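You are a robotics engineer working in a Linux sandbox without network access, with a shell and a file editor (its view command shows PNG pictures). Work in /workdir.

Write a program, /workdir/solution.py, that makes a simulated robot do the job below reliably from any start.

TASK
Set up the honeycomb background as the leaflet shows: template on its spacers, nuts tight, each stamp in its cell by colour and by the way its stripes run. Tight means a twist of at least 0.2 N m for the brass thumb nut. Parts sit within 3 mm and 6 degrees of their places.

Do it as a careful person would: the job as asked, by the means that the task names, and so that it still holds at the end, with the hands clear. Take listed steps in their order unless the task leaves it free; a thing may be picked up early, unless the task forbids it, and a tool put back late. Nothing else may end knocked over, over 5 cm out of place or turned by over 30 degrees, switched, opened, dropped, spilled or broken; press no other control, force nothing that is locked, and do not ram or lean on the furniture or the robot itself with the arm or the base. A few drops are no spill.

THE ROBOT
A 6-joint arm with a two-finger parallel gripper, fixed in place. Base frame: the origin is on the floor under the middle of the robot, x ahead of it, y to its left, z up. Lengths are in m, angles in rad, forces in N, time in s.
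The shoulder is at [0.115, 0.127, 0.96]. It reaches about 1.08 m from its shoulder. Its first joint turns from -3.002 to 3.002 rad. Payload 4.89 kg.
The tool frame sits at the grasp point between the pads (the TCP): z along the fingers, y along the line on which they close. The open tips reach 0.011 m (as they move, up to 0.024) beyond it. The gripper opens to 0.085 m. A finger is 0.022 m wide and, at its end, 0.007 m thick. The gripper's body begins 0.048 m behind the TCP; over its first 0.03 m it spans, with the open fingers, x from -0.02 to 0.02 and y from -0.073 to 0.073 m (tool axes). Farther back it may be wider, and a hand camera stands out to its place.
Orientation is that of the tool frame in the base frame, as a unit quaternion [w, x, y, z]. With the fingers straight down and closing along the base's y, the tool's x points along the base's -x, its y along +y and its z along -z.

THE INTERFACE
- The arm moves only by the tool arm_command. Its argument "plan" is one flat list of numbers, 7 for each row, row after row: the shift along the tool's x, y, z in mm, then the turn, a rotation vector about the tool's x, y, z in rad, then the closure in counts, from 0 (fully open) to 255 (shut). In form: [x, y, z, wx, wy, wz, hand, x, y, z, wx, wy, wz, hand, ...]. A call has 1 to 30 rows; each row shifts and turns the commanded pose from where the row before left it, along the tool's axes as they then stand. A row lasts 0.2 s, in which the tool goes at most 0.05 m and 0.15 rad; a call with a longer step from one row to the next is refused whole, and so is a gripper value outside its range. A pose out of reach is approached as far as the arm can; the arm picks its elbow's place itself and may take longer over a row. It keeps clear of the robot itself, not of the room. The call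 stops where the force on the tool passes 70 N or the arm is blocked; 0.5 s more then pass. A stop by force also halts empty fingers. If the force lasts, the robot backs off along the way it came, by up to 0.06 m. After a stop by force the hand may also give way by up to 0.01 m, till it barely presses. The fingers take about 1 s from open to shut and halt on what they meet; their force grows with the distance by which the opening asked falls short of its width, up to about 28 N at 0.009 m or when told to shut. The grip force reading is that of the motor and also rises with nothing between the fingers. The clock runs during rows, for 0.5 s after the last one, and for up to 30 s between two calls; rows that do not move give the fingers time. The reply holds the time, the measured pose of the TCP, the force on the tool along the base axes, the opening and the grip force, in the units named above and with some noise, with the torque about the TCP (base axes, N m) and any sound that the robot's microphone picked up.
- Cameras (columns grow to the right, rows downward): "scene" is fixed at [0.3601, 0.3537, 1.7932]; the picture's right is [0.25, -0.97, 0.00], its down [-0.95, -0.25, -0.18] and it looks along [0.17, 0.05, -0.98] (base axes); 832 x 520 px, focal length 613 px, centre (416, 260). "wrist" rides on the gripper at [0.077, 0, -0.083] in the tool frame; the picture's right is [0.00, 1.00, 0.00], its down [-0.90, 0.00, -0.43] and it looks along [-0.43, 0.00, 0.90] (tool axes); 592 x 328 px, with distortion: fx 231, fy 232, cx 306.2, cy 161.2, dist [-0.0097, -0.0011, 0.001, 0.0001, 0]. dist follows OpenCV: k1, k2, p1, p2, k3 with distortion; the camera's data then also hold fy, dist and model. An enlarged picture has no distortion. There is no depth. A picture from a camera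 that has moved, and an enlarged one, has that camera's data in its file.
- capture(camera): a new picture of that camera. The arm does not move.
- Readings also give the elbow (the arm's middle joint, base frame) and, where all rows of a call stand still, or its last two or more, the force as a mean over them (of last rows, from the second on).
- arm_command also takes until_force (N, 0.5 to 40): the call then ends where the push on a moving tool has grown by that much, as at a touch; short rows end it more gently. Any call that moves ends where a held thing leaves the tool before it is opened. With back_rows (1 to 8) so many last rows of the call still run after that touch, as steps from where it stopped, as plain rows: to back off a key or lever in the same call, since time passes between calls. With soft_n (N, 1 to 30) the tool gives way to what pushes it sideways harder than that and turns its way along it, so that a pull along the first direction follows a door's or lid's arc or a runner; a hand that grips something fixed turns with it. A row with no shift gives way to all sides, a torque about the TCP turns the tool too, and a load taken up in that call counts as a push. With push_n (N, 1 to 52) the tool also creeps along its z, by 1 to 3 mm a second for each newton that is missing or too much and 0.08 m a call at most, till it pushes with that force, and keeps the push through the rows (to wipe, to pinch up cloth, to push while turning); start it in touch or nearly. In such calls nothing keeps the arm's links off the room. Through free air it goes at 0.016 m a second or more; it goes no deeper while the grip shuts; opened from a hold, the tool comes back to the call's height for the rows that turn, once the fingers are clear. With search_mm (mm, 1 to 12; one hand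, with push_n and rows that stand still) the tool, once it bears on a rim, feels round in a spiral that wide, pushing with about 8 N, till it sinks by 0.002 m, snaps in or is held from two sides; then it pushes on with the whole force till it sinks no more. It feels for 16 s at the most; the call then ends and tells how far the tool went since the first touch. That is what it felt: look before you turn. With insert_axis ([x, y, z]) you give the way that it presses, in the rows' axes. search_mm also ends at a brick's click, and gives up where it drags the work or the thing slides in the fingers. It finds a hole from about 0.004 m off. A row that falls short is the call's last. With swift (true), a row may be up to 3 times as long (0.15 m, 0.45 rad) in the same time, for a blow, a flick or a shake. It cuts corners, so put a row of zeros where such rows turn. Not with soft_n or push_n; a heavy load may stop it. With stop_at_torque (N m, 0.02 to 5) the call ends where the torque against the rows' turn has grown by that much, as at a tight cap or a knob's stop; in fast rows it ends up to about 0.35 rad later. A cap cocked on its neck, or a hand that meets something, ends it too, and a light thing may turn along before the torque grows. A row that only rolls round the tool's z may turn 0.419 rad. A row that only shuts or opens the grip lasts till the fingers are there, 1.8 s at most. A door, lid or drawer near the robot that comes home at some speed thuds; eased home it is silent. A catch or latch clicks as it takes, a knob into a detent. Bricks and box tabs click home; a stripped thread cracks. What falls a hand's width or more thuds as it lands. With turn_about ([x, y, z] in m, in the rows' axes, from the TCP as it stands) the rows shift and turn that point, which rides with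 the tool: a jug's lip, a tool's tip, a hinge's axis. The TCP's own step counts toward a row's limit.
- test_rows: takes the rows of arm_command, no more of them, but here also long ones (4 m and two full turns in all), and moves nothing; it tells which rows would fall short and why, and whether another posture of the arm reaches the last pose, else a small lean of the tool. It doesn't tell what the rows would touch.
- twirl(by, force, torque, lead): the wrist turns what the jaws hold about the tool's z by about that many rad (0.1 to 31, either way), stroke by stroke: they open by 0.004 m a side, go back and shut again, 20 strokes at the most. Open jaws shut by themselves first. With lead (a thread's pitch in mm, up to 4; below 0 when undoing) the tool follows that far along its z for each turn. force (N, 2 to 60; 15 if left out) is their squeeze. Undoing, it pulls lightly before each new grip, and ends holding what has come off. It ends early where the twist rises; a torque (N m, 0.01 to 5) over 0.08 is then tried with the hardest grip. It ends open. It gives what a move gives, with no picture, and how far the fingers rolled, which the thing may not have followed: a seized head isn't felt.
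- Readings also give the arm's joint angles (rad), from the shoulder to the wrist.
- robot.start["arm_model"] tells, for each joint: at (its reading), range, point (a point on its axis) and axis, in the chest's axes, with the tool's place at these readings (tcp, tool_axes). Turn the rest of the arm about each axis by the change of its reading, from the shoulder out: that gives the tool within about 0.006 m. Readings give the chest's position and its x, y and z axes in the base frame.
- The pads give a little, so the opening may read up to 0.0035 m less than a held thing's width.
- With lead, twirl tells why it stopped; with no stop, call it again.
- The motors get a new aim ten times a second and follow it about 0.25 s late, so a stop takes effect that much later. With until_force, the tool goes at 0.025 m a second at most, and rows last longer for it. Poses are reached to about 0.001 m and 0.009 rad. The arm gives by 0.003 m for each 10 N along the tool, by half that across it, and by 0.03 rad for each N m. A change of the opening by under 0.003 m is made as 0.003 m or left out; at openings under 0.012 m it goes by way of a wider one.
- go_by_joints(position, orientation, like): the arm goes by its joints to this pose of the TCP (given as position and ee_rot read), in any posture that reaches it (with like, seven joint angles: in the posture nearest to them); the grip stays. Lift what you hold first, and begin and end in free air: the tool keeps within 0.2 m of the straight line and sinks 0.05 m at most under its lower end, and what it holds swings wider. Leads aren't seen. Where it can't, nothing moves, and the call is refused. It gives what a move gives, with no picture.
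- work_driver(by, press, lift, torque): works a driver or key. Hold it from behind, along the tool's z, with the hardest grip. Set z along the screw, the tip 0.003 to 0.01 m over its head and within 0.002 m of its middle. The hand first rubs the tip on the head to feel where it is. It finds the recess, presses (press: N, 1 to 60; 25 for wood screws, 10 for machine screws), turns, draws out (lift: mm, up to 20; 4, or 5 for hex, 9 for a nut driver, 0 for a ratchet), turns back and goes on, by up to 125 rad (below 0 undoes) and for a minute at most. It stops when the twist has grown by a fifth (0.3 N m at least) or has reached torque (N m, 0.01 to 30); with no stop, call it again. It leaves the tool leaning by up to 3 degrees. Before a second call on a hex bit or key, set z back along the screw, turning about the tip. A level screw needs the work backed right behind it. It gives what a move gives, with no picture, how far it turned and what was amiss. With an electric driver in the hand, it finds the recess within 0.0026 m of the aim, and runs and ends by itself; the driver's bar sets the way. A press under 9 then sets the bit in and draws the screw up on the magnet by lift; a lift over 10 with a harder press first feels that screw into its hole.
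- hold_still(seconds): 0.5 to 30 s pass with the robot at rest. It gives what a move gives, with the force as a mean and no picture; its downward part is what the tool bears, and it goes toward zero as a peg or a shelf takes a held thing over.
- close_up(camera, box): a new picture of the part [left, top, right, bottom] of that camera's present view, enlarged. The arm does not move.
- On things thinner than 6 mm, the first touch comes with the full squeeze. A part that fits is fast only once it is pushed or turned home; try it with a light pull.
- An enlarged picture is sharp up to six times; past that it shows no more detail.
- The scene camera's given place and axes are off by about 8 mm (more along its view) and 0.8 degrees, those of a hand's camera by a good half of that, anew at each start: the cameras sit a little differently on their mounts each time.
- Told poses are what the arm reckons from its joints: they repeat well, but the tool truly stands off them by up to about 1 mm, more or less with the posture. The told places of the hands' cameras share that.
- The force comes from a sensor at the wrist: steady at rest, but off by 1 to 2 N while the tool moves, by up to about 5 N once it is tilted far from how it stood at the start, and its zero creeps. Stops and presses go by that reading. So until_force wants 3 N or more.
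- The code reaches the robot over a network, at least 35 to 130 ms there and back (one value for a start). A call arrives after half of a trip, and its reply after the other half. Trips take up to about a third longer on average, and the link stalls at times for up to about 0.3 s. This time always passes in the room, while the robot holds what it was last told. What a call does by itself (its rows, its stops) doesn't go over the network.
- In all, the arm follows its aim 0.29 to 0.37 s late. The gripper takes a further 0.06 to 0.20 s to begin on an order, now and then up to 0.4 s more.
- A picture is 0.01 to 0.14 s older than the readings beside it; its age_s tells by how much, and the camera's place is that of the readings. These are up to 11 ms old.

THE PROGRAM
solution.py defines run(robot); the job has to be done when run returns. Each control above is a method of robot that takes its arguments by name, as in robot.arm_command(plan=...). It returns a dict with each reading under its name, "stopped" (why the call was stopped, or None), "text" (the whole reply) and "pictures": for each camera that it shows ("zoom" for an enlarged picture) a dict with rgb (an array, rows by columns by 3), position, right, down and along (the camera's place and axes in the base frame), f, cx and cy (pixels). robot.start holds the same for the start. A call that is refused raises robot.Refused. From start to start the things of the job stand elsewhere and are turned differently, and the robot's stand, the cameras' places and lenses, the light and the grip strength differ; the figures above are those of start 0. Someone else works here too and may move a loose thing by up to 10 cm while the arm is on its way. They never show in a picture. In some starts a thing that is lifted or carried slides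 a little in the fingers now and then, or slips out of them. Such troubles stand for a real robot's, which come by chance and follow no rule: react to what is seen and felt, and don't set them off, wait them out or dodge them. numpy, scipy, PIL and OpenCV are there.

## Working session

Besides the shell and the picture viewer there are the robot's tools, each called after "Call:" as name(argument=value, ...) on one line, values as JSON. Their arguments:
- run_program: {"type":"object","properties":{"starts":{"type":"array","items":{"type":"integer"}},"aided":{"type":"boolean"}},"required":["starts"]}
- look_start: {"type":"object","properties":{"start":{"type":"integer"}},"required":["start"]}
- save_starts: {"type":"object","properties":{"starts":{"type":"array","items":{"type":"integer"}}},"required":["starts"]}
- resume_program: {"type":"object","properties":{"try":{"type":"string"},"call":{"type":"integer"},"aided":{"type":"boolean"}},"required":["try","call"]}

Start 0 reads:
clock: 0.0
position: [0.4359, -0.0178, 0.9949]
ee_rot: [0.001, 0.002, 1.0, 0.001]
contact_force: [0.0, 0.0, 0.0]
wrist_torque: [0.0, 0.0, 0.0]
grip_width: 0.0852
finger_force: 0.0
joint angles: [-0.412, -0.281, 0.0, 2.194, 1.913, 1.569, -0.408]
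elbow: [-0.0451, 0.0541, 1.3679]
chest position: [-0.0001, 0.0001, 0.96]
chest axes: [[1.0, 0.0, 0.0], [0.0, 1.0, 0.0], [0.0, 0.0, 1.0]]
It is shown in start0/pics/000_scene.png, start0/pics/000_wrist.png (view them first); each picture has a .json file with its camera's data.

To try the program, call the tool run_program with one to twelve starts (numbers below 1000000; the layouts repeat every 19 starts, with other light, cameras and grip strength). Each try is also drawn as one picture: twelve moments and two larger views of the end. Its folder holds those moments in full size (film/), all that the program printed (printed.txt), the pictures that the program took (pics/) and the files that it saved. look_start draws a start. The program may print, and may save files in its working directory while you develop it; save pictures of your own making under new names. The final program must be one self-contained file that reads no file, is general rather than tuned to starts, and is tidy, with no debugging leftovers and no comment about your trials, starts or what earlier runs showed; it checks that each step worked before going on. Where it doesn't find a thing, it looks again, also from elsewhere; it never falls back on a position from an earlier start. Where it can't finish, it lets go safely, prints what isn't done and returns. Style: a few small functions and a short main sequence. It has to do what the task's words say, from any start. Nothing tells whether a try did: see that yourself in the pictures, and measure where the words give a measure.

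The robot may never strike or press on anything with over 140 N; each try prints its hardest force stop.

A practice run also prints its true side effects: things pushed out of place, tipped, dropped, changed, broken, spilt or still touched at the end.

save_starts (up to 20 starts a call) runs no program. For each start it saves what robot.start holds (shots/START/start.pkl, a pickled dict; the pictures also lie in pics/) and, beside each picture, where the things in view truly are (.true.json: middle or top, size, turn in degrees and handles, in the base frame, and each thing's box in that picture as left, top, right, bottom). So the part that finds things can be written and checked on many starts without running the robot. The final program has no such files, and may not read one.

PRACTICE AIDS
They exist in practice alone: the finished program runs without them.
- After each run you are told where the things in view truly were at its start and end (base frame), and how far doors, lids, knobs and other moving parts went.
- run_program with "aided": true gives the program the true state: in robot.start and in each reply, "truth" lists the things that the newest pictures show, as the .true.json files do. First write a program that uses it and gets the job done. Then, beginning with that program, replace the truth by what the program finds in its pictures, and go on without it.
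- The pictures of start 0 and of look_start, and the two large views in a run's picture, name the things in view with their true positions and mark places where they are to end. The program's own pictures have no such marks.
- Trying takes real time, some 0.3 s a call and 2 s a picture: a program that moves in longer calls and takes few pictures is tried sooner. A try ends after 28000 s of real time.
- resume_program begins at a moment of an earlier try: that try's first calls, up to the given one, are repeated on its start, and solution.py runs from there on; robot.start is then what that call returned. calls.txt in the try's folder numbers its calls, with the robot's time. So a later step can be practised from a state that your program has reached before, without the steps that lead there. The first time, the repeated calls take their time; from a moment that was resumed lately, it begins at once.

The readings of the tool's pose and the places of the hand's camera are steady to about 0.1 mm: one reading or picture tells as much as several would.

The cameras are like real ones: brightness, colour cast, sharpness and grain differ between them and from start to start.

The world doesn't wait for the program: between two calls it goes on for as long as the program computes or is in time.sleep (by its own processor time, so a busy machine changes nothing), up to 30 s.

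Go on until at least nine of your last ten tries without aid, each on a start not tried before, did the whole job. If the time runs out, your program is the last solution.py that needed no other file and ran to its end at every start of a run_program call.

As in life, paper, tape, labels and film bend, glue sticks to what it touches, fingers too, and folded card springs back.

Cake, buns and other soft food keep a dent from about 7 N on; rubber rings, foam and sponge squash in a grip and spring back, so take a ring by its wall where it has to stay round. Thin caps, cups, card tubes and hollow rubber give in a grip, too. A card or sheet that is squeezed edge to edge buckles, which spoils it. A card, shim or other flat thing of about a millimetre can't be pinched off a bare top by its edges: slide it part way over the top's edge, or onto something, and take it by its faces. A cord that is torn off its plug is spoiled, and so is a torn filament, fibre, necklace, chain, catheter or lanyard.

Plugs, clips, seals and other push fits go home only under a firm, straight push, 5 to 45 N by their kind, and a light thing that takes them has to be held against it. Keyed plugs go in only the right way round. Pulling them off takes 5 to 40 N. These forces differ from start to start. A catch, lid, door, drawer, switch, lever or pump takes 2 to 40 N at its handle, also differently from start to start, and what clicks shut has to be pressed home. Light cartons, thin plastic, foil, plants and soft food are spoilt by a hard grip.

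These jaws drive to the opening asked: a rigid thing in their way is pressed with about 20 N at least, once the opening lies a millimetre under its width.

```bash
cd /workdir; ls -laR . | head -50; cat start0/pics/*.json; nproc; free -g; python3 -V; pip list 2>/dev/null
```

```text
.:
total 16
drwxr-xr-x  4 agent agent 4096 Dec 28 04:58 .
drwxr-xr-x 22 root  root  4096 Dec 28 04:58 ..
drwxr-xr-x  2 agent agent 4096 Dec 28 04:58 pics
drwxr-xr-x  3 agent agent 4096 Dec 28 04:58 start0

./pics:
total 8
drwxr-xr-x 2 agent agent 4096 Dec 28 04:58 .
drwxr-xr-x 4 agent agent 4096 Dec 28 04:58 ..

./start0:
total 12
drwxr-xr-x 3 agent agent 4096 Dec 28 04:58 .
drwxr-xr-x 4 agent agent 4096 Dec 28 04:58 ..
drwxr-xr-x 2 agent agent 4096 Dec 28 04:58 pics

./start0/pics:
total 972
drwxr-xr-x 2 agent agent   4096 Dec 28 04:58 .
drwxr-xr-x 3 agent agent   4096 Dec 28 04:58 ..
-rw-r--r-- 1 agent agent    197 Jan  1  1970 000_scene.json
-rw-r--r-- 1 agent agent 688429 Jan  1  1970 000_scene.png
-rw-r--r-- 1 agent agent    274 Jan  1  1970 000_wrist.json
-rw-r--r-- 1 agent agent 285540 Jan  1  1970 000_wrist.png
{"position": [0.3601, 0.3537, 1.7932], "right": [0.2538, -0.9672, 0.0], "down": [-0.9513, -0.2496, -0.1809], "along": [0.175, 0.0459, -0.9835], "f": 613.1, "cx": 416.0, "cy": 260.0, "age_s": 0.091}{"position": [0.3591, -0.0177, 1.0776], "right": [0.0031, 1.0, 0.0016], "down": [0.9015, -0.0035, 0.4328], "along": [0.4328, 0.0001, -0.9015], "f": 231.0, "cx": 306.2, "cy": 161.2, "fy": 232.0, "dist": [-0.0097, -0.0011, 0.001, 0.0001, 0], "model": "radial", "age_s": 0.095}2
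               total        used        free      shared  buff/cache   available
Mem:               3           0           3           0           0           3
Swap:              0           0           0
Python 3.13.15
```

View /workdir/start0/pics/000_scene.png

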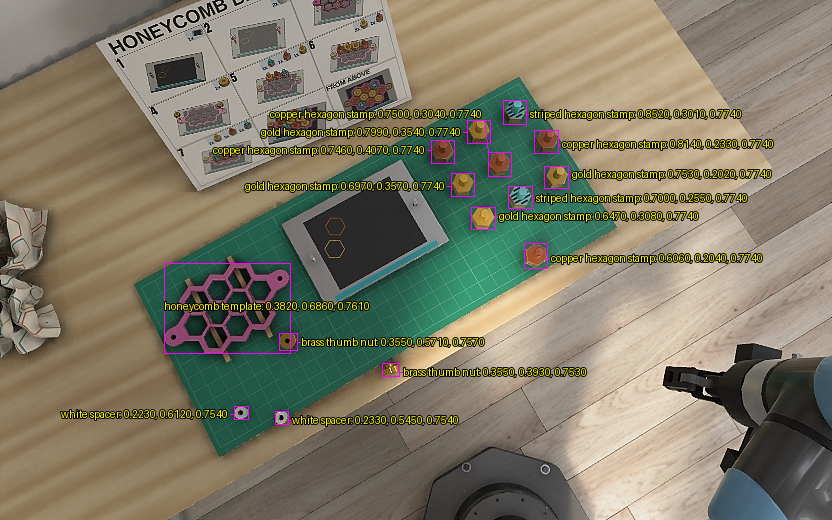

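View /workdir/start0/pics/000_wrist.png

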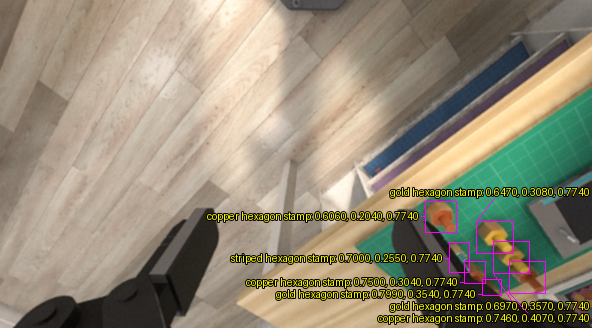

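Call:
save_starts(starts=[0,1,2,3,4,5,6,7,8,9,10,11,12,13,14,15,16,17,18])

```text
shots/0: start.pkl, pics/000_scene.true.json, pics/000_wrist.true.json
shots/1: start.pkl, pics/000_scene.true.json, pics/000_wrist.true.json
shots/2: start.pkl, pics/000_scene.true.json, pics/000_wrist.true.json
shots/3: start.pkl, pics/000_scene.true.json, pics/000_wrist.true.json
shots/4: start.pkl, pics/000_scene.true.json, pics/000_wrist.true.json
shots/5: start.pkl, pics/000_scene.true.json, pics/000_wrist.true.json
shots/6: start.pkl, pics/000_scene.true.json, pics/000_wrist.true.json
shots/7: start.pkl, pics/000_scene.true.json, pics/000_wrist.true.json
shots/8: start.pkl, pics/000_scene.true.json, pics/000_wrist.true.json
shots/9: start.pkl, pics/000_scene.true.json, pics/000_wrist.true.json
shots/10: start.pkl, pics/000_scene.true.json, pics/000_wrist.true.json
shots/11: start.pkl, pics/000_scene.true.json, pics/000_wrist.true.json
shots/12: start.pkl, pics/000_scene.true.json, pics/000_wrist.true.json
shots/13: start.pkl, pics/000_scene.true.json, pics/000_wrist.true.json
shots/14: start.pkl, pics/000_scene.true.json, pics/000_wrist.true.json
shots/15: start.pkl, pics/000_scene.true.json, pics/000_wrist.true.json
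shots/16: start.pkl, pics/000_scene.true.json, pics/000_wrist.true.json
shots/17: start.pkl, pics/000_scene.true.json, pics/000_wrist.true.json
shots/18: start.pkl, pics/000_scene.true.json, pics/000_wrist.true.json
```

Call:
look_start(start=1)

```text
clock: 0.0
position: [0.5225, 0.3207, 1.0816]
ee_rot: [0.001, -0.001, 1.0, 0.0]
contact_force: [0.0, 0.0, 0.0]
wrist_torque: [0.0, 0.0, 0.0]
grip_width: 0.0853
finger_force: 0.0
joint angles: [0.367, 0.138, 0.0, 1.58, 1.719, 1.571, 0.365]
elbow: [0.112, 0.0279, 1.3809]
chest position: [0.0, 0.0, 0.96]
chest axes: [[1.0, 0.0, 0.0], [0.0, 1.0, 0.0], [0.0, 0.0, 1.0]]
pictures: runs/002_start1/pics/000_scene.png, runs/002_start1/pics/000_wrist.png
```

```bash
cd /workdir; cat shots/0/pics/000_scene.true.json; echo; ls shots/0 shots/0/pics; python3 -c "
import pickle
d=pickle.load(open('shots/0/start.pkl','rb'))
for k,v in d.items():
    if k=='pictures':
        for c,p in v.items(): print(c,{a:(b.shape if a=='rgb' else b) for a,b in p.items()})
    else: print(k,':',v)
import numpy,scipy,cv2,PIL
print(numpy.__version__,scipy.__version__,cv2.__version__,PIL.__version__)
"
```

```text
{"time_s": 0.0, "things": [{"name": "honeycomb template", "centre": [0.382, 0.686, 0.761], "size": [0.23, 0.129, 0.008], "yaw": -45.0, "tilt": 0, "foot_top_z": [0.757, 0.765], "box": [164, 263, 290, 353]}, {"name": "white spacer", "centre": [0.223, 0.612, 0.754], "size": [0.02, 0.02, 0.01], "yaw": 73.0, "tilt": 0, "foot_top_z": [0.749, 0.759], "box": [234, 406, 248, 419]}, {"name": "white spacer", "centre": [0.233, 0.545, 0.754], "size": [0.02, 0.02, 0.01], "yaw": 137.0, "tilt": 0, "foot_top_z": [0.749, 0.759], "box": [275, 411, 288, 424]}, {"name": "gold hexagon stamp", "centre": [0.697, 0.357, 0.774], "size": [0.034, 0.039, 0.05], "yaw": -40.0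, "tilt": 0, "foot_top_z": [0.749, 0.799], "box": [451, 173, 474, 196]}, {"name": "copper hexagon stamp", "centre": [0.746, 0.407, 0.774], "size": [0.034, 0.039, 0.05], "yaw": -54.0, "tilt": 0, "foot_top_z": [0.749, 0.799], "box": [431, 140, 454, 163]}, {"name": "striped hexagon stamp", "centre": [0.7, 0.255, 0.774], "size": [0.034, 0.039, 0.05], "yaw": -45.0, "tilt": 0, "foot_top_z": [0.749, 0.799], "box": [508, 186, 532, 208]}, {"name": "copper hexagon stamp", "centre": [0.75, 0.304, 0.774], "size": [0.034, 0.039, 0.05], "yaw": -33.0, "tilt": 0, "foot_top_z": [0.749, 0.799], "box": [488, 152, 511, 176]}, {"name": "gold hexagon stamp", "centre": [0.799, 0.354, 0.774], "size": [0.034, 0.039, 0.05], "yaw": -49.0, "tilt": 0, "foot_top_z": [0.749, 0.799], "box": [467, 120, 490, 143]}, {"name": "gold hexagon stamp", "centre": [0.753, 0.202, 0.774], "size": [0.034, 0.039, 0.05], "yaw": -40.0, "tilt": 0, "foot_top_z": [0.749, 0.799], "box": [544, 166, 568, 188]}, {"name": "copper hexagon stamp", "centre": [0.814, 0.233, 0.774], "size": [0.034, 0.039, 0.05], "yaw": -39.0, "tilt": 0, "foot_top_z": [0.749, 0.799], "box": [534, 130, 558, 153]}, {"name": "striped hexagon stamp", "centre": [0.852, 0.301, 0.774], "size": [0.034, 0.039, 0.05], "yaw": -45.0, "tilt": 0, "foot_top_z": [0.749, 0.799], "box": [503, 100, 526, 124]}, {"name": "copper hexagon stamp", "centre": [0.606, 0.204, 0.774], "size": [0.034, 0.039, 0.05], "yaw": 53.0, "tilt": 0, "foot_top_z": [0.749, 0.799], "box": [524, 243, 547, 268]}, {"name": "gold hexagon stamp", "centre": [0.647, 0.308, 0.774], "size": [0.034, 0.039, 0.05], "yaw": -49.0, "tilt": 0, "foot_top_z": [0.749, 0.799], "box": [471, 207, 495, 229]}, {"name": "brass thumb nut", "centre": [0.355, 0.571, 0.757], "size": [0.027, 0.026, 0.016], "yaw": 96.0, "tilt":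 0, "foot_top_z": [0.749, 0.765], "box": [279, 333, 297, 350]}, {"name": "brass thumb nut", "centre": [0.355, 0.393, 0.753], "size": [0.027, 0.026, 0.016], "yaw": 126.0, "tilt": 90, "foot_top_z": [0.734, 0.772], "box": [382, 363, 399, 376]}]}
shots/0:
pics
start.pkl

shots/0/pics:
000_scene.json
000_scene.png
000_scene.true.json
000_wrist.json
000_wrist.png
000_wrist.true.json
stopped : None
text : clock: 0.0
position: [0.4359, -0.0178, 0.9949]
ee_rot: [0.001, 0.002, 1.0, 0.001]
contact_force: [0.0, 0.0, 0.0]
wrist_torque: [0.0, 0.0, 0.0]
grip_width: 0.0852
finger_force: 0.0
joint angles: [-0.412, -0.281, 0.0, 2.194, 1.913, 1.569, -0.408]
elbow: [-0.0451, 0.0541, 1.3679]
chest position: [-0.0001, 0.0001, 0.96]
chest axes: [[1.0, 0.0, 0.0], [0.0, 1.0, 0.0], [0.0, 0.0, 1.0]]
clock : 0.0
position : [0.4359, -0.0178, 0.9949]
ee_rot : [0.001, 0.002, 1.0, 0.001]
contact_force : [0.0, 0.0, 0.0]
wrist_torque : [0.0, 0.0, 0.0]
grip_width : 0.0852
finger_force : 0.0
joint angles : [-0.412, -0.281, 0.0, 2.194, 1.913, 1.569, -0.408]
elbow : [-0.0451, 0.0541, 1.3679]
chest position : [-0.0001, 0.0001, 0.96]
chest axes : [[1.0, 0.0, 0.0], [0.0, 1.0, 0.0], [0.0, 0.0, 1.0]]
scene {'position': array([0.3601, 0.3537, 1.7932]), 'right': array([ 0.2538, -0.9672,  0.    ]), 'down': array([-0.9513, -0.2496, -0.1809]), 'along': array([ 0.175 ,  0.0459, -0.9835]), 'f': 613.1, 'cx': 416.0, 'cy': 260.0, 'age_s': 0.091, 'rgb': (520, 832, 3)}
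wrist {'position': array([ 0.3591, -0.0177,  1.0776]), 'right': array([0.0031, 1.    , 0.0016]), 'down': array([ 0.9015, -0.0035,  0.4328]), 'along': array([ 4.328e-01,  1.000e-04, -9.015e-01]), 'f': 231.0, 'cx': 306.2, 'cy': 161.2, 'fy': 232.0, 'dist': array([-0.0097, -0.0011,  0.001 ,  0.0001,  0.    ]), 'model': 'radial', 'age_s': 0.095, 'rgb': (328, 592, 3)}
arm_model : {'at': [-0.41207, -0.28117, 0.0, 2.19405, 1.91375, 1.56923, -0.40893], 'range': [[-2.96706, 2.96706], [-1.65806, 1.95477], [0.0, 0.0], [0.03491, 2.86234], [-1.15192, 4.76475], [-2.96706, 2.96706], [-3.05433, 3.05433]], 'point': [[0.06, 0.0, 0.0], [0.1153, 0.1264, 0.0], [0.1153, 0.1264, 0.0], [-0.0452, 0.0536, 0.4083], [0.2931, -0.0943, 0.2768], [0.344, 0.0221, 0.2768], [0.4358, -0.0178, 0.1769]], 'axis': [[0.0, 0.0, 1.0], [0.4005, 0.9163, 0.0], [0.0, 0.0, 0.0], [0.4005, 0.9163, 0.0], [-0.4005, -0.9163, 0.0], [-0.9163, 0.4005, -0.0009], [0.0014, 0.0011, -1.0]], 'slides': [False, False, False, False, False, False, False], 'tcp': [0.436, -0.0177, 0.0349], 'tool_axes': [[-1.0, 0.0031, -0.0014], [0.0031, 1.0, 0.0011], [0.0014, 0.0011, -1.0]]}
2.3.5 1.16.1 4.12.0 12.3.0
```

View /workdir/runs/002_start1/pics/000_scene.png

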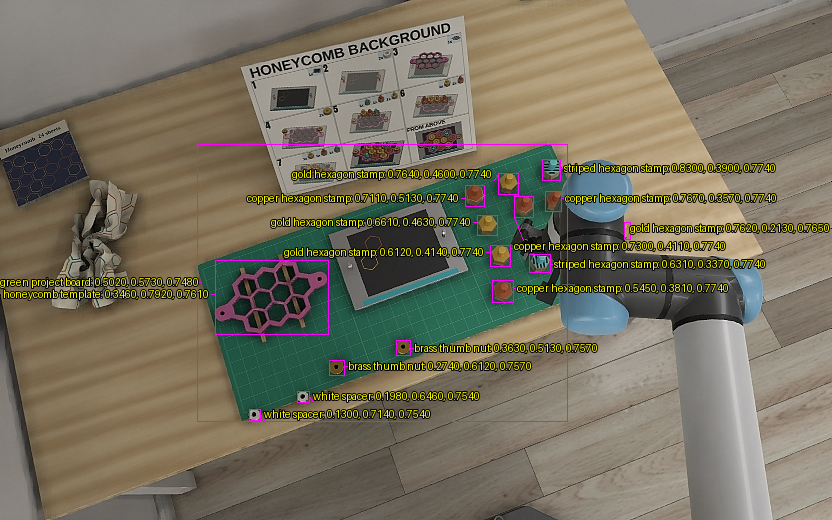

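```bash
cd /workdir; python3 -c "
import json,pickle
for s in range(19):
    t=json.load(open(f'shots/{s}/pics/000_scene.true.json'))
    d=pickle.load(open(f'shots/{s}/start.pkl','rb'))
    print('==',s,d['position'],d['chest position'],d['arm_model']['point'][1],d['pictures']['scene']['position'],d['pictures']['scene']['f'],d['pictures']['wrist']['f'],d['pictures']['wrist']['rgb'].shape,d['pictures']['scene']['rgb'].shape)
    from collections import Counter
    print(dict(Counter(x['name'] for x in t['things'])))
    for x in t['things']:
        if x['tilt']!=0 or 'hexagon' not in x['name']: print('   ',x['name'],x['centre'],x['size'],x['yaw'],x['tilt'],x['foot_top_z'],{k:v for k,v in x.items() if k not in ('name','centre','size','yaw','tilt','foot_top_z','box')})
"
python3 -c "
from PIL import Image
for k in range(5):
    im=Image.new('RGB',(1664,1040))
    for i in range(4):
        s=k*4+i
        if s<19: im.paste(Image.open(f'/workdir/shots/{s}/pics/000_scene.png'),(832*(i%2),520*(i//2)))
    im.save(f'/tmp/m{k}.png')
"
```

```text
== 0 [0.4359, -0.0178, 0.9949] [-0.0001, 0.0001, 0.96] [0.1153, 0.1264, 0.0] [0.3601 0.3537 1.7932] 613.1 231.0 (328, 592, 3) (520, 832, 3)
{'honeycomb template': 1, 'white spacer': 2, 'gold hexagon stamp': 4, 'copper hexagon stamp': 4, 'striped hexagon stamp': 2, 'brass thumb nut': 2}
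    honeycomb template [0.382, 0.686, 0.761] [0.23, 0.129, 0.008] -45.0 0 [0.757, 0.765] {}
    white spacer [0.223, 0.612, 0.754] [0.02, 0.02, 0.01] 73.0 0 [0.749, 0.759] {}
    white spacer [0.233, 0.545, 0.754] [0.02, 0.02, 0.01] 137.0 0 [0.749, 0.759] {}
    brass thumb nut [0.355, 0.571, 0.757] [0.027, 0.026, 0.016] 96.0 0 [0.749, 0.765] {}
    brass thumb nut [0.355, 0.393, 0.753] [0.027, 0.026, 0.016] 126.0 90 [0.734, 0.772] {}
== 1 [0.5225, 0.3207, 1.0816] [0.0, 0.0, 0.96] [0.0106, 0.1289, 0.0] [0.1339 0.3634 2.1295] 714.3 231.0 (328, 592, 3) (520, 832, 3)
{'honeycomb template': 1, 'white spacer': 2, 'gold hexagon stamp': 4, 'copper hexagon stamp': 4, 'striped hexagon stamp': 2, 'brass thumb nut': 2, 'green project board': 1}
    honeycomb template [0.346, 0.792, 0.761] [0.23, 0.129, 0.008] -45.0 0 [0.757, 0.765] {}
    white spacer [0.13, 0.714, 0.754] [0.02, 0.02, 0.01] -99.0 0 [0.749, 0.759] {}
    white spacer [0.198, 0.646, 0.754] [0.02, 0.02, 0.01] 71.0 0 [0.749, 0.759] {}
    brass thumb nut [0.274, 0.612, 0.757] [0.027, 0.026, 0.016] 165.0 0 [0.749, 0.765] {}
    brass thumb nut [0.363, 0.513, 0.757] [0.027, 0.026, 0.016] -162.0 0 [0.749, 0.765] {}
    green project board [0.502, 0.573, 0.748] [0.78, 0.33, 0.017] -45.0 0 [0.74, 0.757] {}
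== 2 [0.6031, 0.0917, 1.0794] [0.0001, 0.0, 0.9601] [0.0709, 0.1376, 0.0] [0.2056 0.2703 1.7301] 668.7 231.0 (328, 592, 3) (520, 832, 3)
{'honeycomb template': 1, 'white spacer': 2, 'gold hexagon stamp': 4, 'copper hexagon stamp': 4, 'striped hexagon stamp': 2, 'brass thumb nut': 2}
    honeycomb template [0.346, 0.651, 0.761] [0.23, 0.129, 0.008] -45.0 0 [0.757, 0.765] {}
    white spacer [0.177, 0.566, 0.754] [0.02, 0.02, 0.01] -175.0 0 [0.749, 0.759] {}
    white spacer [0.232, 0.525, 0.754] [0.02, 0.02, 0.01] 138.0 0 [0.749, 0.759] {}
    brass thumb nut [0.281, 0.452, 0.757] [0.027, 0.026, 0.016] 104.0 0 [0.749, 0.765] {}
    brass thumb nut [0.35, 0.431, 0.757] [0.027, 0.026, 0.016] 132.0 0 [0.749, 0.765] {}
== 3 [0.3881, 0.4985, 0.9931] [0.0001, -0.0001, 0.96] [-0.0353, 0.0998, 0.0] [-0.2216  0.8279  1.9024] 694.7 231.0 (328, 592, 3) (520, 832, 3)
{'honeycomb template': 1, 'white spacer': 2, 'gold hexagon stamp': 4, 'copper hexagon stamp': 4, 'striped hexagon stamp': 2, 'brass thumb nut': 2, 'green project board': 1}
    honeycomb template [0.346, 0.863, 0.761] [0.23, 0.129, 0.008] -45.0 0 [0.757, 0.765] {}
    white spacer [0.142, 0.75, 0.749] [0.02, 0.02, 0.01] 142.0 90 [0.736, 0.762] {}
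    white spacer [0.231, 0.776, 0.754] [0.02, 0.02, 0.01] 70.0 0 [0.749, 0.759] {}
    brass thumb nut [0.231, 0.661, 0.753] [0.027, 0.026, 0.016] -40.0 90 [0.74, 0.766] {}
    brass thumb nut [0.366, 0.616, 0.757] [0.027, 0.026, 0.016] 123.0 0 [0.749, 0.765] {}
    green project board [0.502, 0.643, 0.748] [0.78, 0.33, 0.017] -45.0 0 [0.74, 0.757] {}
== 4 [0.1835, 0.5484, 1.0833] [0.0001, -0.0001, 0.96] [-0.0635, 0.0616, 0.0] [ 0.5398 -0.1288  1.6024] 639.5 231.0 (328, 592, 3) (520, 832, 3)
{'honeycomb template': 1, 'white spacer': 2, 'gold hexagon stamp': 4, 'copper hexagon stamp': 4, 'striped hexagon stamp': 2, 'brass thumb nut': 2}
    honeycomb template [0.382, 0.686, 0.761] [0.23, 0.129, 0.008] -45.0 0 [0.757, 0.765] {}
    white spacer [0.261, 0.619, 0.754] [0.02, 0.02, 0.01] -101.0 0 [0.749, 0.759] {}
    white spacer [0.247, 0.549, 0.754] [0.02, 0.02, 0.01] -4.0 0 [0.749, 0.759] {}
    brass thumb nut [0.281, 0.478, 0.752] [0.027, 0.026, 0.016] 14.0 47 [0.733, 0.77] {}
    brass thumb nut [0.385, 0.46, 0.757] [0.027, 0.026, 0.016] -118.0 0 [0.749, 0.765] {}
== 5 [0.0397, 0.471, 1.0196] [-0.0, 0.0001, 0.9601] [-0.0739, 0.0335, 0.0] [0.2458 0.4935 1.7813] 607.9 231.0 (328, 592, 3) (520, 832, 3)
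{'honeycomb template': 1, 'white spacer': 2, 'gold hexagon stamp': 4, 'copper hexagon stamp': 4, 'striped hexagon stamp': 2, 'brass thumb nut': 2}
    honeycomb template [0.382, 0.827, 0.761] [0.23, 0.129, 0.008] -45.0 0 [0.757, 0.765] {}
    white spacer [0.196, 0.781, 0.754] [0.02, 0.02, 0.01] 121.0 0 [0.749, 0.759] {}
    white spacer [0.291, 0.666, 0.754] [0.02, 0.02, 0.01] 33.0 0 [0.749, 0.759] {}
    brass thumb nut [0.336, 0.675, 0.757] [0.027, 0.026, 0.016] -45.0 0 [0.749, 0.765] {}
    brass thumb nut [0.325, 0.61, 0.757] [0.027, 0.026, 0.016] 41.0 0 [0.749, 0.765] {}
== 6 [0.2384, 0.4331, 1.0308] [0.0, 0.0001, 0.9599] [-0.0473, 0.0868, 0.0] [0.4393 0.2544 1.7812] 663.9 231.0 (328, 592, 3) (520, 832, 3)
{'honeycomb template': 1, 'white spacer': 2, 'gold hexagon stamp': 4, 'copper hexagon stamp': 4, 'striped hexagon stamp': 2, 'brass thumb nut': 2, 'green project board': 1}
    honeycomb template [0.346, 0.721, 0.761] [0.23, 0.129, 0.008] -45.0 0 [0.757, 0.765] {}
    white spacer [0.177, 0.651, 0.754] [0.02, 0.02, 0.01] 7.0 0 [0.749, 0.759] {}
    white spacer [0.194, 0.581, 0.754] [0.02, 0.02, 0.01] -123.0 0 [0.749, 0.759] {}
    gold hexagon stamp [0.791, 0.21, 0.769] [0.034, 0.039, 0.05] -93.0 19 [0.737, 0.801] {}
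    brass thumb nut [0.322, 0.526, 0.757] [0.027, 0.026, 0.016] 40.0 0 [0.749, 0.765] {}
    brass thumb nut [0.402, 0.432, 0.757] [0.027, 0.026, 0.016] 59.0 0 [0.749, 0.765] {}
    green project board [0.502, 0.502, 0.748] [0.78, 0.33, 0.017] -45.0 0 [0.74, 0.757] {}
== 7 [0.3625, 0.2579, 1.0755] [0.0001, -0.0, 0.9599] [0.0112, 0.1291, 0.0] [0.3461 0.3729 1.7753] 626.2 231.0 (328, 592, 3) (520, 832, 3)
{'honeycomb template': 1, 'white spacer': 2, 'gold hexagon stamp': 4, 'copper hexagon stamp': 4, 'striped hexagon stamp': 2, 'brass thumb nut': 2}
    honeycomb template [0.488, 0.721, 0.761] [0.23, 0.129, 0.008] -45.0 0 [0.757, 0.765] {}
    white spacer [0.334, 0.601, 0.754] [0.02, 0.02, 0.01] -38.0 0 [0.749, 0.759] {}
    white spacer [0.412, 0.596, 0.754] [0.02, 0.02, 0.01] -7.0 0 [0.749, 0.759] {}
    brass thumb nut [0.428, 0.532, 0.757] [0.027, 0.026, 0.016] -104.0 0 [0.749, 0.765] {}
    brass thumb nut [0.456, 0.462, 0.757] [0.027, 0.026, 0.016] 142.0 0 [0.749, 0.765] {}
== 8 [0.5189, 0.0172, 1.0] [-0.0001, -0.0, 0.9601] [0.0954, 0.1334, 0.0] [0.2791 0.5064 1.8887] 684.7 231.0 (328, 592, 3) (520, 832, 3)
{'honeycomb template': 1, 'white spacer': 2, 'gold hexagon stamp': 4, 'copper hexagon stamp': 4, 'striped hexagon stamp': 2, 'brass thumb nut': 2}
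    honeycomb template [0.311, 0.827, 0.761] [0.23, 0.129, 0.008] -45.0 0 [0.757, 0.765] {}
    white spacer [0.138, 0.801, 0.754] [0.02, 0.02, 0.01] 153.0 0 [0.749, 0.759] {}
    white spacer [0.194, 0.698, 0.754] [0.02, 0.02, 0.01] 69.0 0 [0.749, 0.759] {}
    brass thumb nut [0.213, 0.607, 0.753] [0.027, 0.026, 0.016] -52.0 90 [0.734, 0.772] {}
    brass thumb nut [0.301, 0.655, 0.757] [0.027, 0.026, 0.016] 91.0 0 [0.749, 0.765] {}
== 9 [0.3742, 0.5156, 1.0336] [0.0001, -0.0001, 0.9602] [-0.0389, 0.0962, 0.0] [0.3218 0.4335 1.8215] 714.3 231.0 (328, 592, 3) (520, 832, 3)
{'honeycomb template': 1, 'white spacer': 2, 'gold hexagon stamp': 4, 'copper hexagon stamp': 4, 'striped hexagon stamp': 2, 'brass thumb nut': 2, 'green project board': 1}
    honeycomb template [0.311, 0.827, 0.761] [0.23, 0.129, 0.008] -45.0 0 [0.757, 0.765] {}
    white spacer [0.093, 0.761, 0.754] [0.02, 0.02, 0.01] 0.0 0 [0.749, 0.759] {}
    white spacer [0.216, 0.725, 0.754] [0.02, 0.02, 0.01] -45.0 0 [0.749, 0.759] {}
    gold hexagon stamp [0.701, 0.26, 0.769] [0.034, 0.039, 0.05] 6.0 18 [0.737, 0.8] {}
    brass thumb nut [0.182, 0.661, 0.757] [0.027, 0.026, 0.016] -132.0 0 [0.749, 0.765] {}
    brass thumb nut [0.267, 0.657, 0.757] [0.027, 0.026, 0.016] -152.0 0 [0.749, 0.765] {}
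    green project board [0.467, 0.608, 0.748] [0.78, 0.33, 0.017] -45.0 0 [0.74, 0.757] {}
== 10 [0.4804, 0.3092, 1.083] [0.0, 0.0001, 0.96] [0.0096, 0.1285, 0.0] [0.269  0.5018 1.7811] 545.6 231.0 (328, 592, 3) (520, 832, 3)
{'honeycomb template': 1, 'white spacer': 2, 'gold hexagon stamp': 4, 'copper hexagon stamp': 4, 'striped hexagon stamp': 2, 'brass thumb nut': 2, 'green project board': 1}
    honeycomb template [0.346, 0.721, 0.761] [0.23, 0.129, 0.008] -45.0 0 [0.757, 0.765] {}
    white spacer [0.167, 0.584, 0.749] [0.02, 0.02, 0.01] -32.0 90 [0.736, 0.762] {}
    white spacer [0.26, 0.571, 0.754] [0.02, 0.02, 0.01] 9.0 0 [0.749, 0.759] {}
    copper hexagon stamp [0.529, 0.218, 0.769] [0.034, 0.039, 0.05] -10.0 22 [0.736, 0.802] {}
    brass thumb nut [0.24, 0.517, 0.75] [0.027, 0.026, 0.016] 111.0 14 [0.738, 0.762] {}
    brass thumb nut [0.32, 0.452, 0.757] [0.027, 0.026, 0.016] 60.0 0 [0.749, 0.765] {}
    green project board [0.502, 0.502, 0.748] [0.78, 0.33, 0.017] -45.0 0 [0.74, 0.757] {}
== 11 [0.2834, 0.4004, 1.0118] [-0.0, 0.0001, 0.96] [-0.0356, 0.0995, 0.0] [0.4264 0.2607 1.7812] 714.3 231.0 (328, 592, 3) (520, 832, 3)
{'honeycomb template': 1, 'white spacer': 2, 'gold hexagon stamp': 4, 'copper hexagon stamp': 4, 'striped hexagon stamp': 2, 'brass thumb nut': 2, 'green project board': 1}
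    honeycomb template [0.417, 0.651, 0.761] [0.23, 0.129, 0.008] -45.0 0 [0.757, 0.765] {}
    white spacer [0.258, 0.61, 0.754] [0.02, 0.02, 0.01] 1.0 0 [0.749, 0.759] {}
    white spacer [0.273, 0.522, 0.754] [0.02, 0.02, 0.01] -77.0 0 [0.749, 0.759] {}
    gold hexagon stamp [0.848, 0.125, 0.769] [0.034, 0.039, 0.05] -94.0 19 [0.737, 0.801] {}
    brass thumb nut [0.323, 0.429, 0.749] [0.027, 0.026, 0.016] -117.0 12 [0.738, 0.761] {}
    brass thumb nut [0.379, 0.371, 0.748] [0.027, 0.026, 0.016] 141.0 0 [0.74, 0.756] {}
    green project board [0.573, 0.431, 0.748] [0.78, 0.33, 0.017] -45.0 0 [0.74, 0.757] {}
== 12 [0.3569, 0.3527, 1.072] [0.0, -0.0002, 0.9599] [-0.0152, 0.1157, 0.0] [0.2922 0.5242 1.7475] 566.5 231.0 (328, 592, 3) (520, 832, 3)
{'honeycomb template': 1, 'white spacer': 2, 'gold hexagon stamp': 4, 'copper hexagon stamp': 4, 'striped hexagon stamp': 2, 'brass thumb nut': 2}
    honeycomb template [0.488, 0.792, 0.761] [0.23, 0.129, 0.008] -45.0 0 [0.757, 0.765] {}
    white spacer [0.308, 0.688, 0.754] [0.02, 0.02, 0.01] -9.0 0 [0.749, 0.759] {}
    white spacer [0.371, 0.617, 0.754] [0.02, 0.02, 0.01] 27.0 0 [0.749, 0.759] {}
    copper hexagon stamp [0.65, 0.309, 0.769] [0.034, 0.039, 0.05] -119.0 20 [0.739, 0.8] {}
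    brass thumb nut [0.43, 0.621, 0.757] [0.027, 0.026, 0.016] 50.0 0 [0.749, 0.765] {}
    brass thumb nut [0.478, 0.494, 0.752] [0.027, 0.026, 0.016] -69.0 53 [0.733, 0.772] {}
== 13 [0.5257, 0.1934, 1.003] [-0.0002, 0.0, 0.9599] [0.0428, 0.1369, 0.0] [0.5118 0.2964 1.7569] 508.2 231.0 (328, 592, 3) (520, 832, 3)
{'honeycomb template': 1, 'white spacer': 2, 'gold hexagon stamp': 4, 'copper hexagon stamp': 4, 'striped hexagon stamp': 2, 'brass thumb nut': 2}
    honeycomb template [0.382, 0.827, 0.761] [0.23, 0.129, 0.008] -45.0 0 [0.757, 0.765] {}
    white spacer [0.175, 0.72, 0.749] [0.02, 0.02, 0.01] -44.0 90 [0.736, 0.762] {}
    white spacer [0.233, 0.664, 0.745] [0.02, 0.02, 0.01] 101.0 0 [0.74, 0.75] {}
    brass thumb nut [0.31, 0.694, 0.757] [0.027, 0.026, 0.016] 85.0 0 [0.749, 0.765] {}
    brass thumb nut [0.29, 0.601, 0.753] [0.027, 0.026, 0.016] -41.0 90 [0.734, 0.772] {}
== 14 [0.4365, 0.3705, 1.05] [0.0003, 0.0001, 0.96] [-0.0087, 0.1197, 0.0] [0.3627 0.5284 1.7823] 574.9 231.0 (328, 592, 3) (520, 832, 3)
{'honeycomb template': 1, 'white spacer': 2, 'gold hexagon stamp': 4, 'copper hexagon stamp': 4, 'striped hexagon stamp': 2, 'brass thumb nut': 2, 'green project board': 1}
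    honeycomb template [0.382, 0.827, 0.761] [0.23, 0.129, 0.008] -45.0 0 [0.757, 0.765] {}
    white spacer [0.212, 0.783, 0.754] [0.02, 0.02, 0.01] 82.0 0 [0.749, 0.759] {}
    white spacer [0.215, 0.704, 0.754] [0.02, 0.02, 0.01] -119.0 0 [0.749, 0.759] {}
    copper hexagon stamp [0.565, 0.325, 0.77] [0.034, 0.039, 0.05] 72.0 21 [0.738, 0.802] {}
    brass thumb nut [0.302, 0.63, 0.757] [0.027, 0.026, 0.016] -105.0 0 [0.749, 0.765] {}
    brass thumb nut [0.419, 0.553, 0.757] [0.027, 0.026, 0.016] -143.0 0 [0.749, 0.765] {}
    green project board [0.537, 0.608, 0.748] [0.78, 0.33, 0.017] -45.0 0 [0.74, 0.757] {}
== 15 [0.0948, 0.4916, 0.9944] [0.0001, 0.0002, 0.9599] [-0.0698, 0.0468, 0.0] [0.2995 0.4378 1.7773] 688.6 231.0 (328, 592, 3) (520, 832, 3)
{'honeycomb template': 1, 'white spacer': 2, 'gold hexagon stamp': 4, 'copper hexagon stamp': 4, 'striped hexagon stamp': 2, 'brass thumb nut': 2}
    honeycomb template [0.382, 0.827, 0.761] [0.23, 0.129, 0.008] -45.0 0 [0.757, 0.765] {}
    white spacer [0.213, 0.705, 0.754] [0.02, 0.02, 0.01] -72.0 0 [0.749, 0.759] {}
    white spacer [0.286, 0.725, 0.754] [0.02, 0.02, 0.01] -45.0 0 [0.749, 0.759] {}
    brass thumb nut [0.269, 0.66, 0.757] [0.027, 0.026, 0.016] -93.0 0 [0.749, 0.765] {}
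    brass thumb nut [0.337, 0.687, 0.757] [0.027, 0.026, 0.016] 91.0 0 [0.749, 0.765] {}
== 16 [0.5596, 0.0729, 1.0758] [-0.0001, 0.0, 0.9601] [0.077, 0.137, 0.0] [-0.2133  0.7087  1.9671] 686.0 231.0 (328, 592, 3) (520, 832, 3)
{'honeycomb template': 1, 'white spacer': 2, 'gold hexagon stamp': 4, 'copper hexagon stamp': 4, 'striped hexagon stamp': 2, 'brass thumb nut': 2}
    honeycomb template [0.311, 0.757, 0.761] [0.23, 0.129, 0.008] -45.0 0 [0.757, 0.765] {}
    white spacer [0.126, 0.741, 0.754] [0.02, 0.02, 0.01] -128.0 0 [0.749, 0.759] {}
    white spacer [0.165, 0.7, 0.754] [0.02, 0.02, 0.01] 26.0 0 [0.749, 0.759] {}
    brass thumb nut [0.269, 0.583, 0.757] [0.027, 0.026, 0.016] 177.0 0 [0.749, 0.765] {}
    brass thumb nut [0.311, 0.559, 0.757] [0.027, 0.026, 0.016] -45.0 0 [0.749, 0.765] {}
== 17 [0.554, 0.1375, 1.05] [0.0, -0.0001, 0.96] [0.059, 0.138, 0.0] [0.4557 0.1513 1.7998] 714.3 231.0 (328, 592, 3) (520, 832, 3)
{'honeycomb template': 1, 'white spacer': 2, 'gold hexagon stamp': 4, 'copper hexagon stamp': 4, 'striped hexagon stamp': 2, 'brass thumb nut': 2, 'green project board': 1}
    honeycomb template [0.417, 0.651, 0.761] [0.23, 0.129, 0.008] -45.0 0 [0.757, 0.765] {}
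    white spacer [0.194, 0.59, 0.754] [0.02, 0.02, 0.01] 67.0 0 [0.749, 0.759] {}
    white spacer [0.247, 0.51, 0.749] [0.02, 0.02, 0.01] -169.0 31 [0.738, 0.76] {}
    gold hexagon stamp [0.839, 0.121, 0.769] [0.034, 0.039, 0.05] 73.0 22 [0.736, 0.802] {}
    brass thumb nut [0.293, 0.466, 0.752] [0.027, 0.026, 0.016] 18.0 48 [0.734, 0.77] {}
    brass thumb nut [0.39, 0.383, 0.757] [0.027, 0.026, 0.016] 142.0 0 [0.749, 0.765] {}
    green project board [0.573, 0.431, 0.748] [0.78, 0.33, 0.017] -45.0 0 [0.74, 0.757] {}
== 18 [0.3807, 0.2153, 1.0399] [-0.0, -0.0002, 0.9601] [0.0276, 0.1341, 0.0] [0.3369 0.2014 1.7199] 691.9 231.0 (328, 592, 3) (520, 832, 3)
{'honeycomb template': 1, 'white spacer': 2, 'gold hexagon stamp': 4, 'copper hexagon stamp': 4, 'striped hexagon stamp': 2, 'brass thumb nut': 2}
    honeycomb template [0.346, 0.792, 0.761] [0.23, 0.129, 0.008] -45.0 0 [0.757, 0.765] {}
    white spacer [0.172, 0.75, 0.754] [0.02, 0.02, 0.01] 170.0 0 [0.749, 0.759] {}
    white spacer [0.194, 0.67, 0.754] [0.02, 0.02, 0.01] -100.0 0 [0.749, 0.759] {}
    brass thumb nut [0.26, 0.603, 0.757] [0.027, 0.026, 0.016] -129.0 0 [0.749, 0.765] {}
    brass thumb nut [0.313, 0.556, 0.757] [0.027, 0.026, 0.016] 178.0 0 [0.749, 0.765] {}
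```

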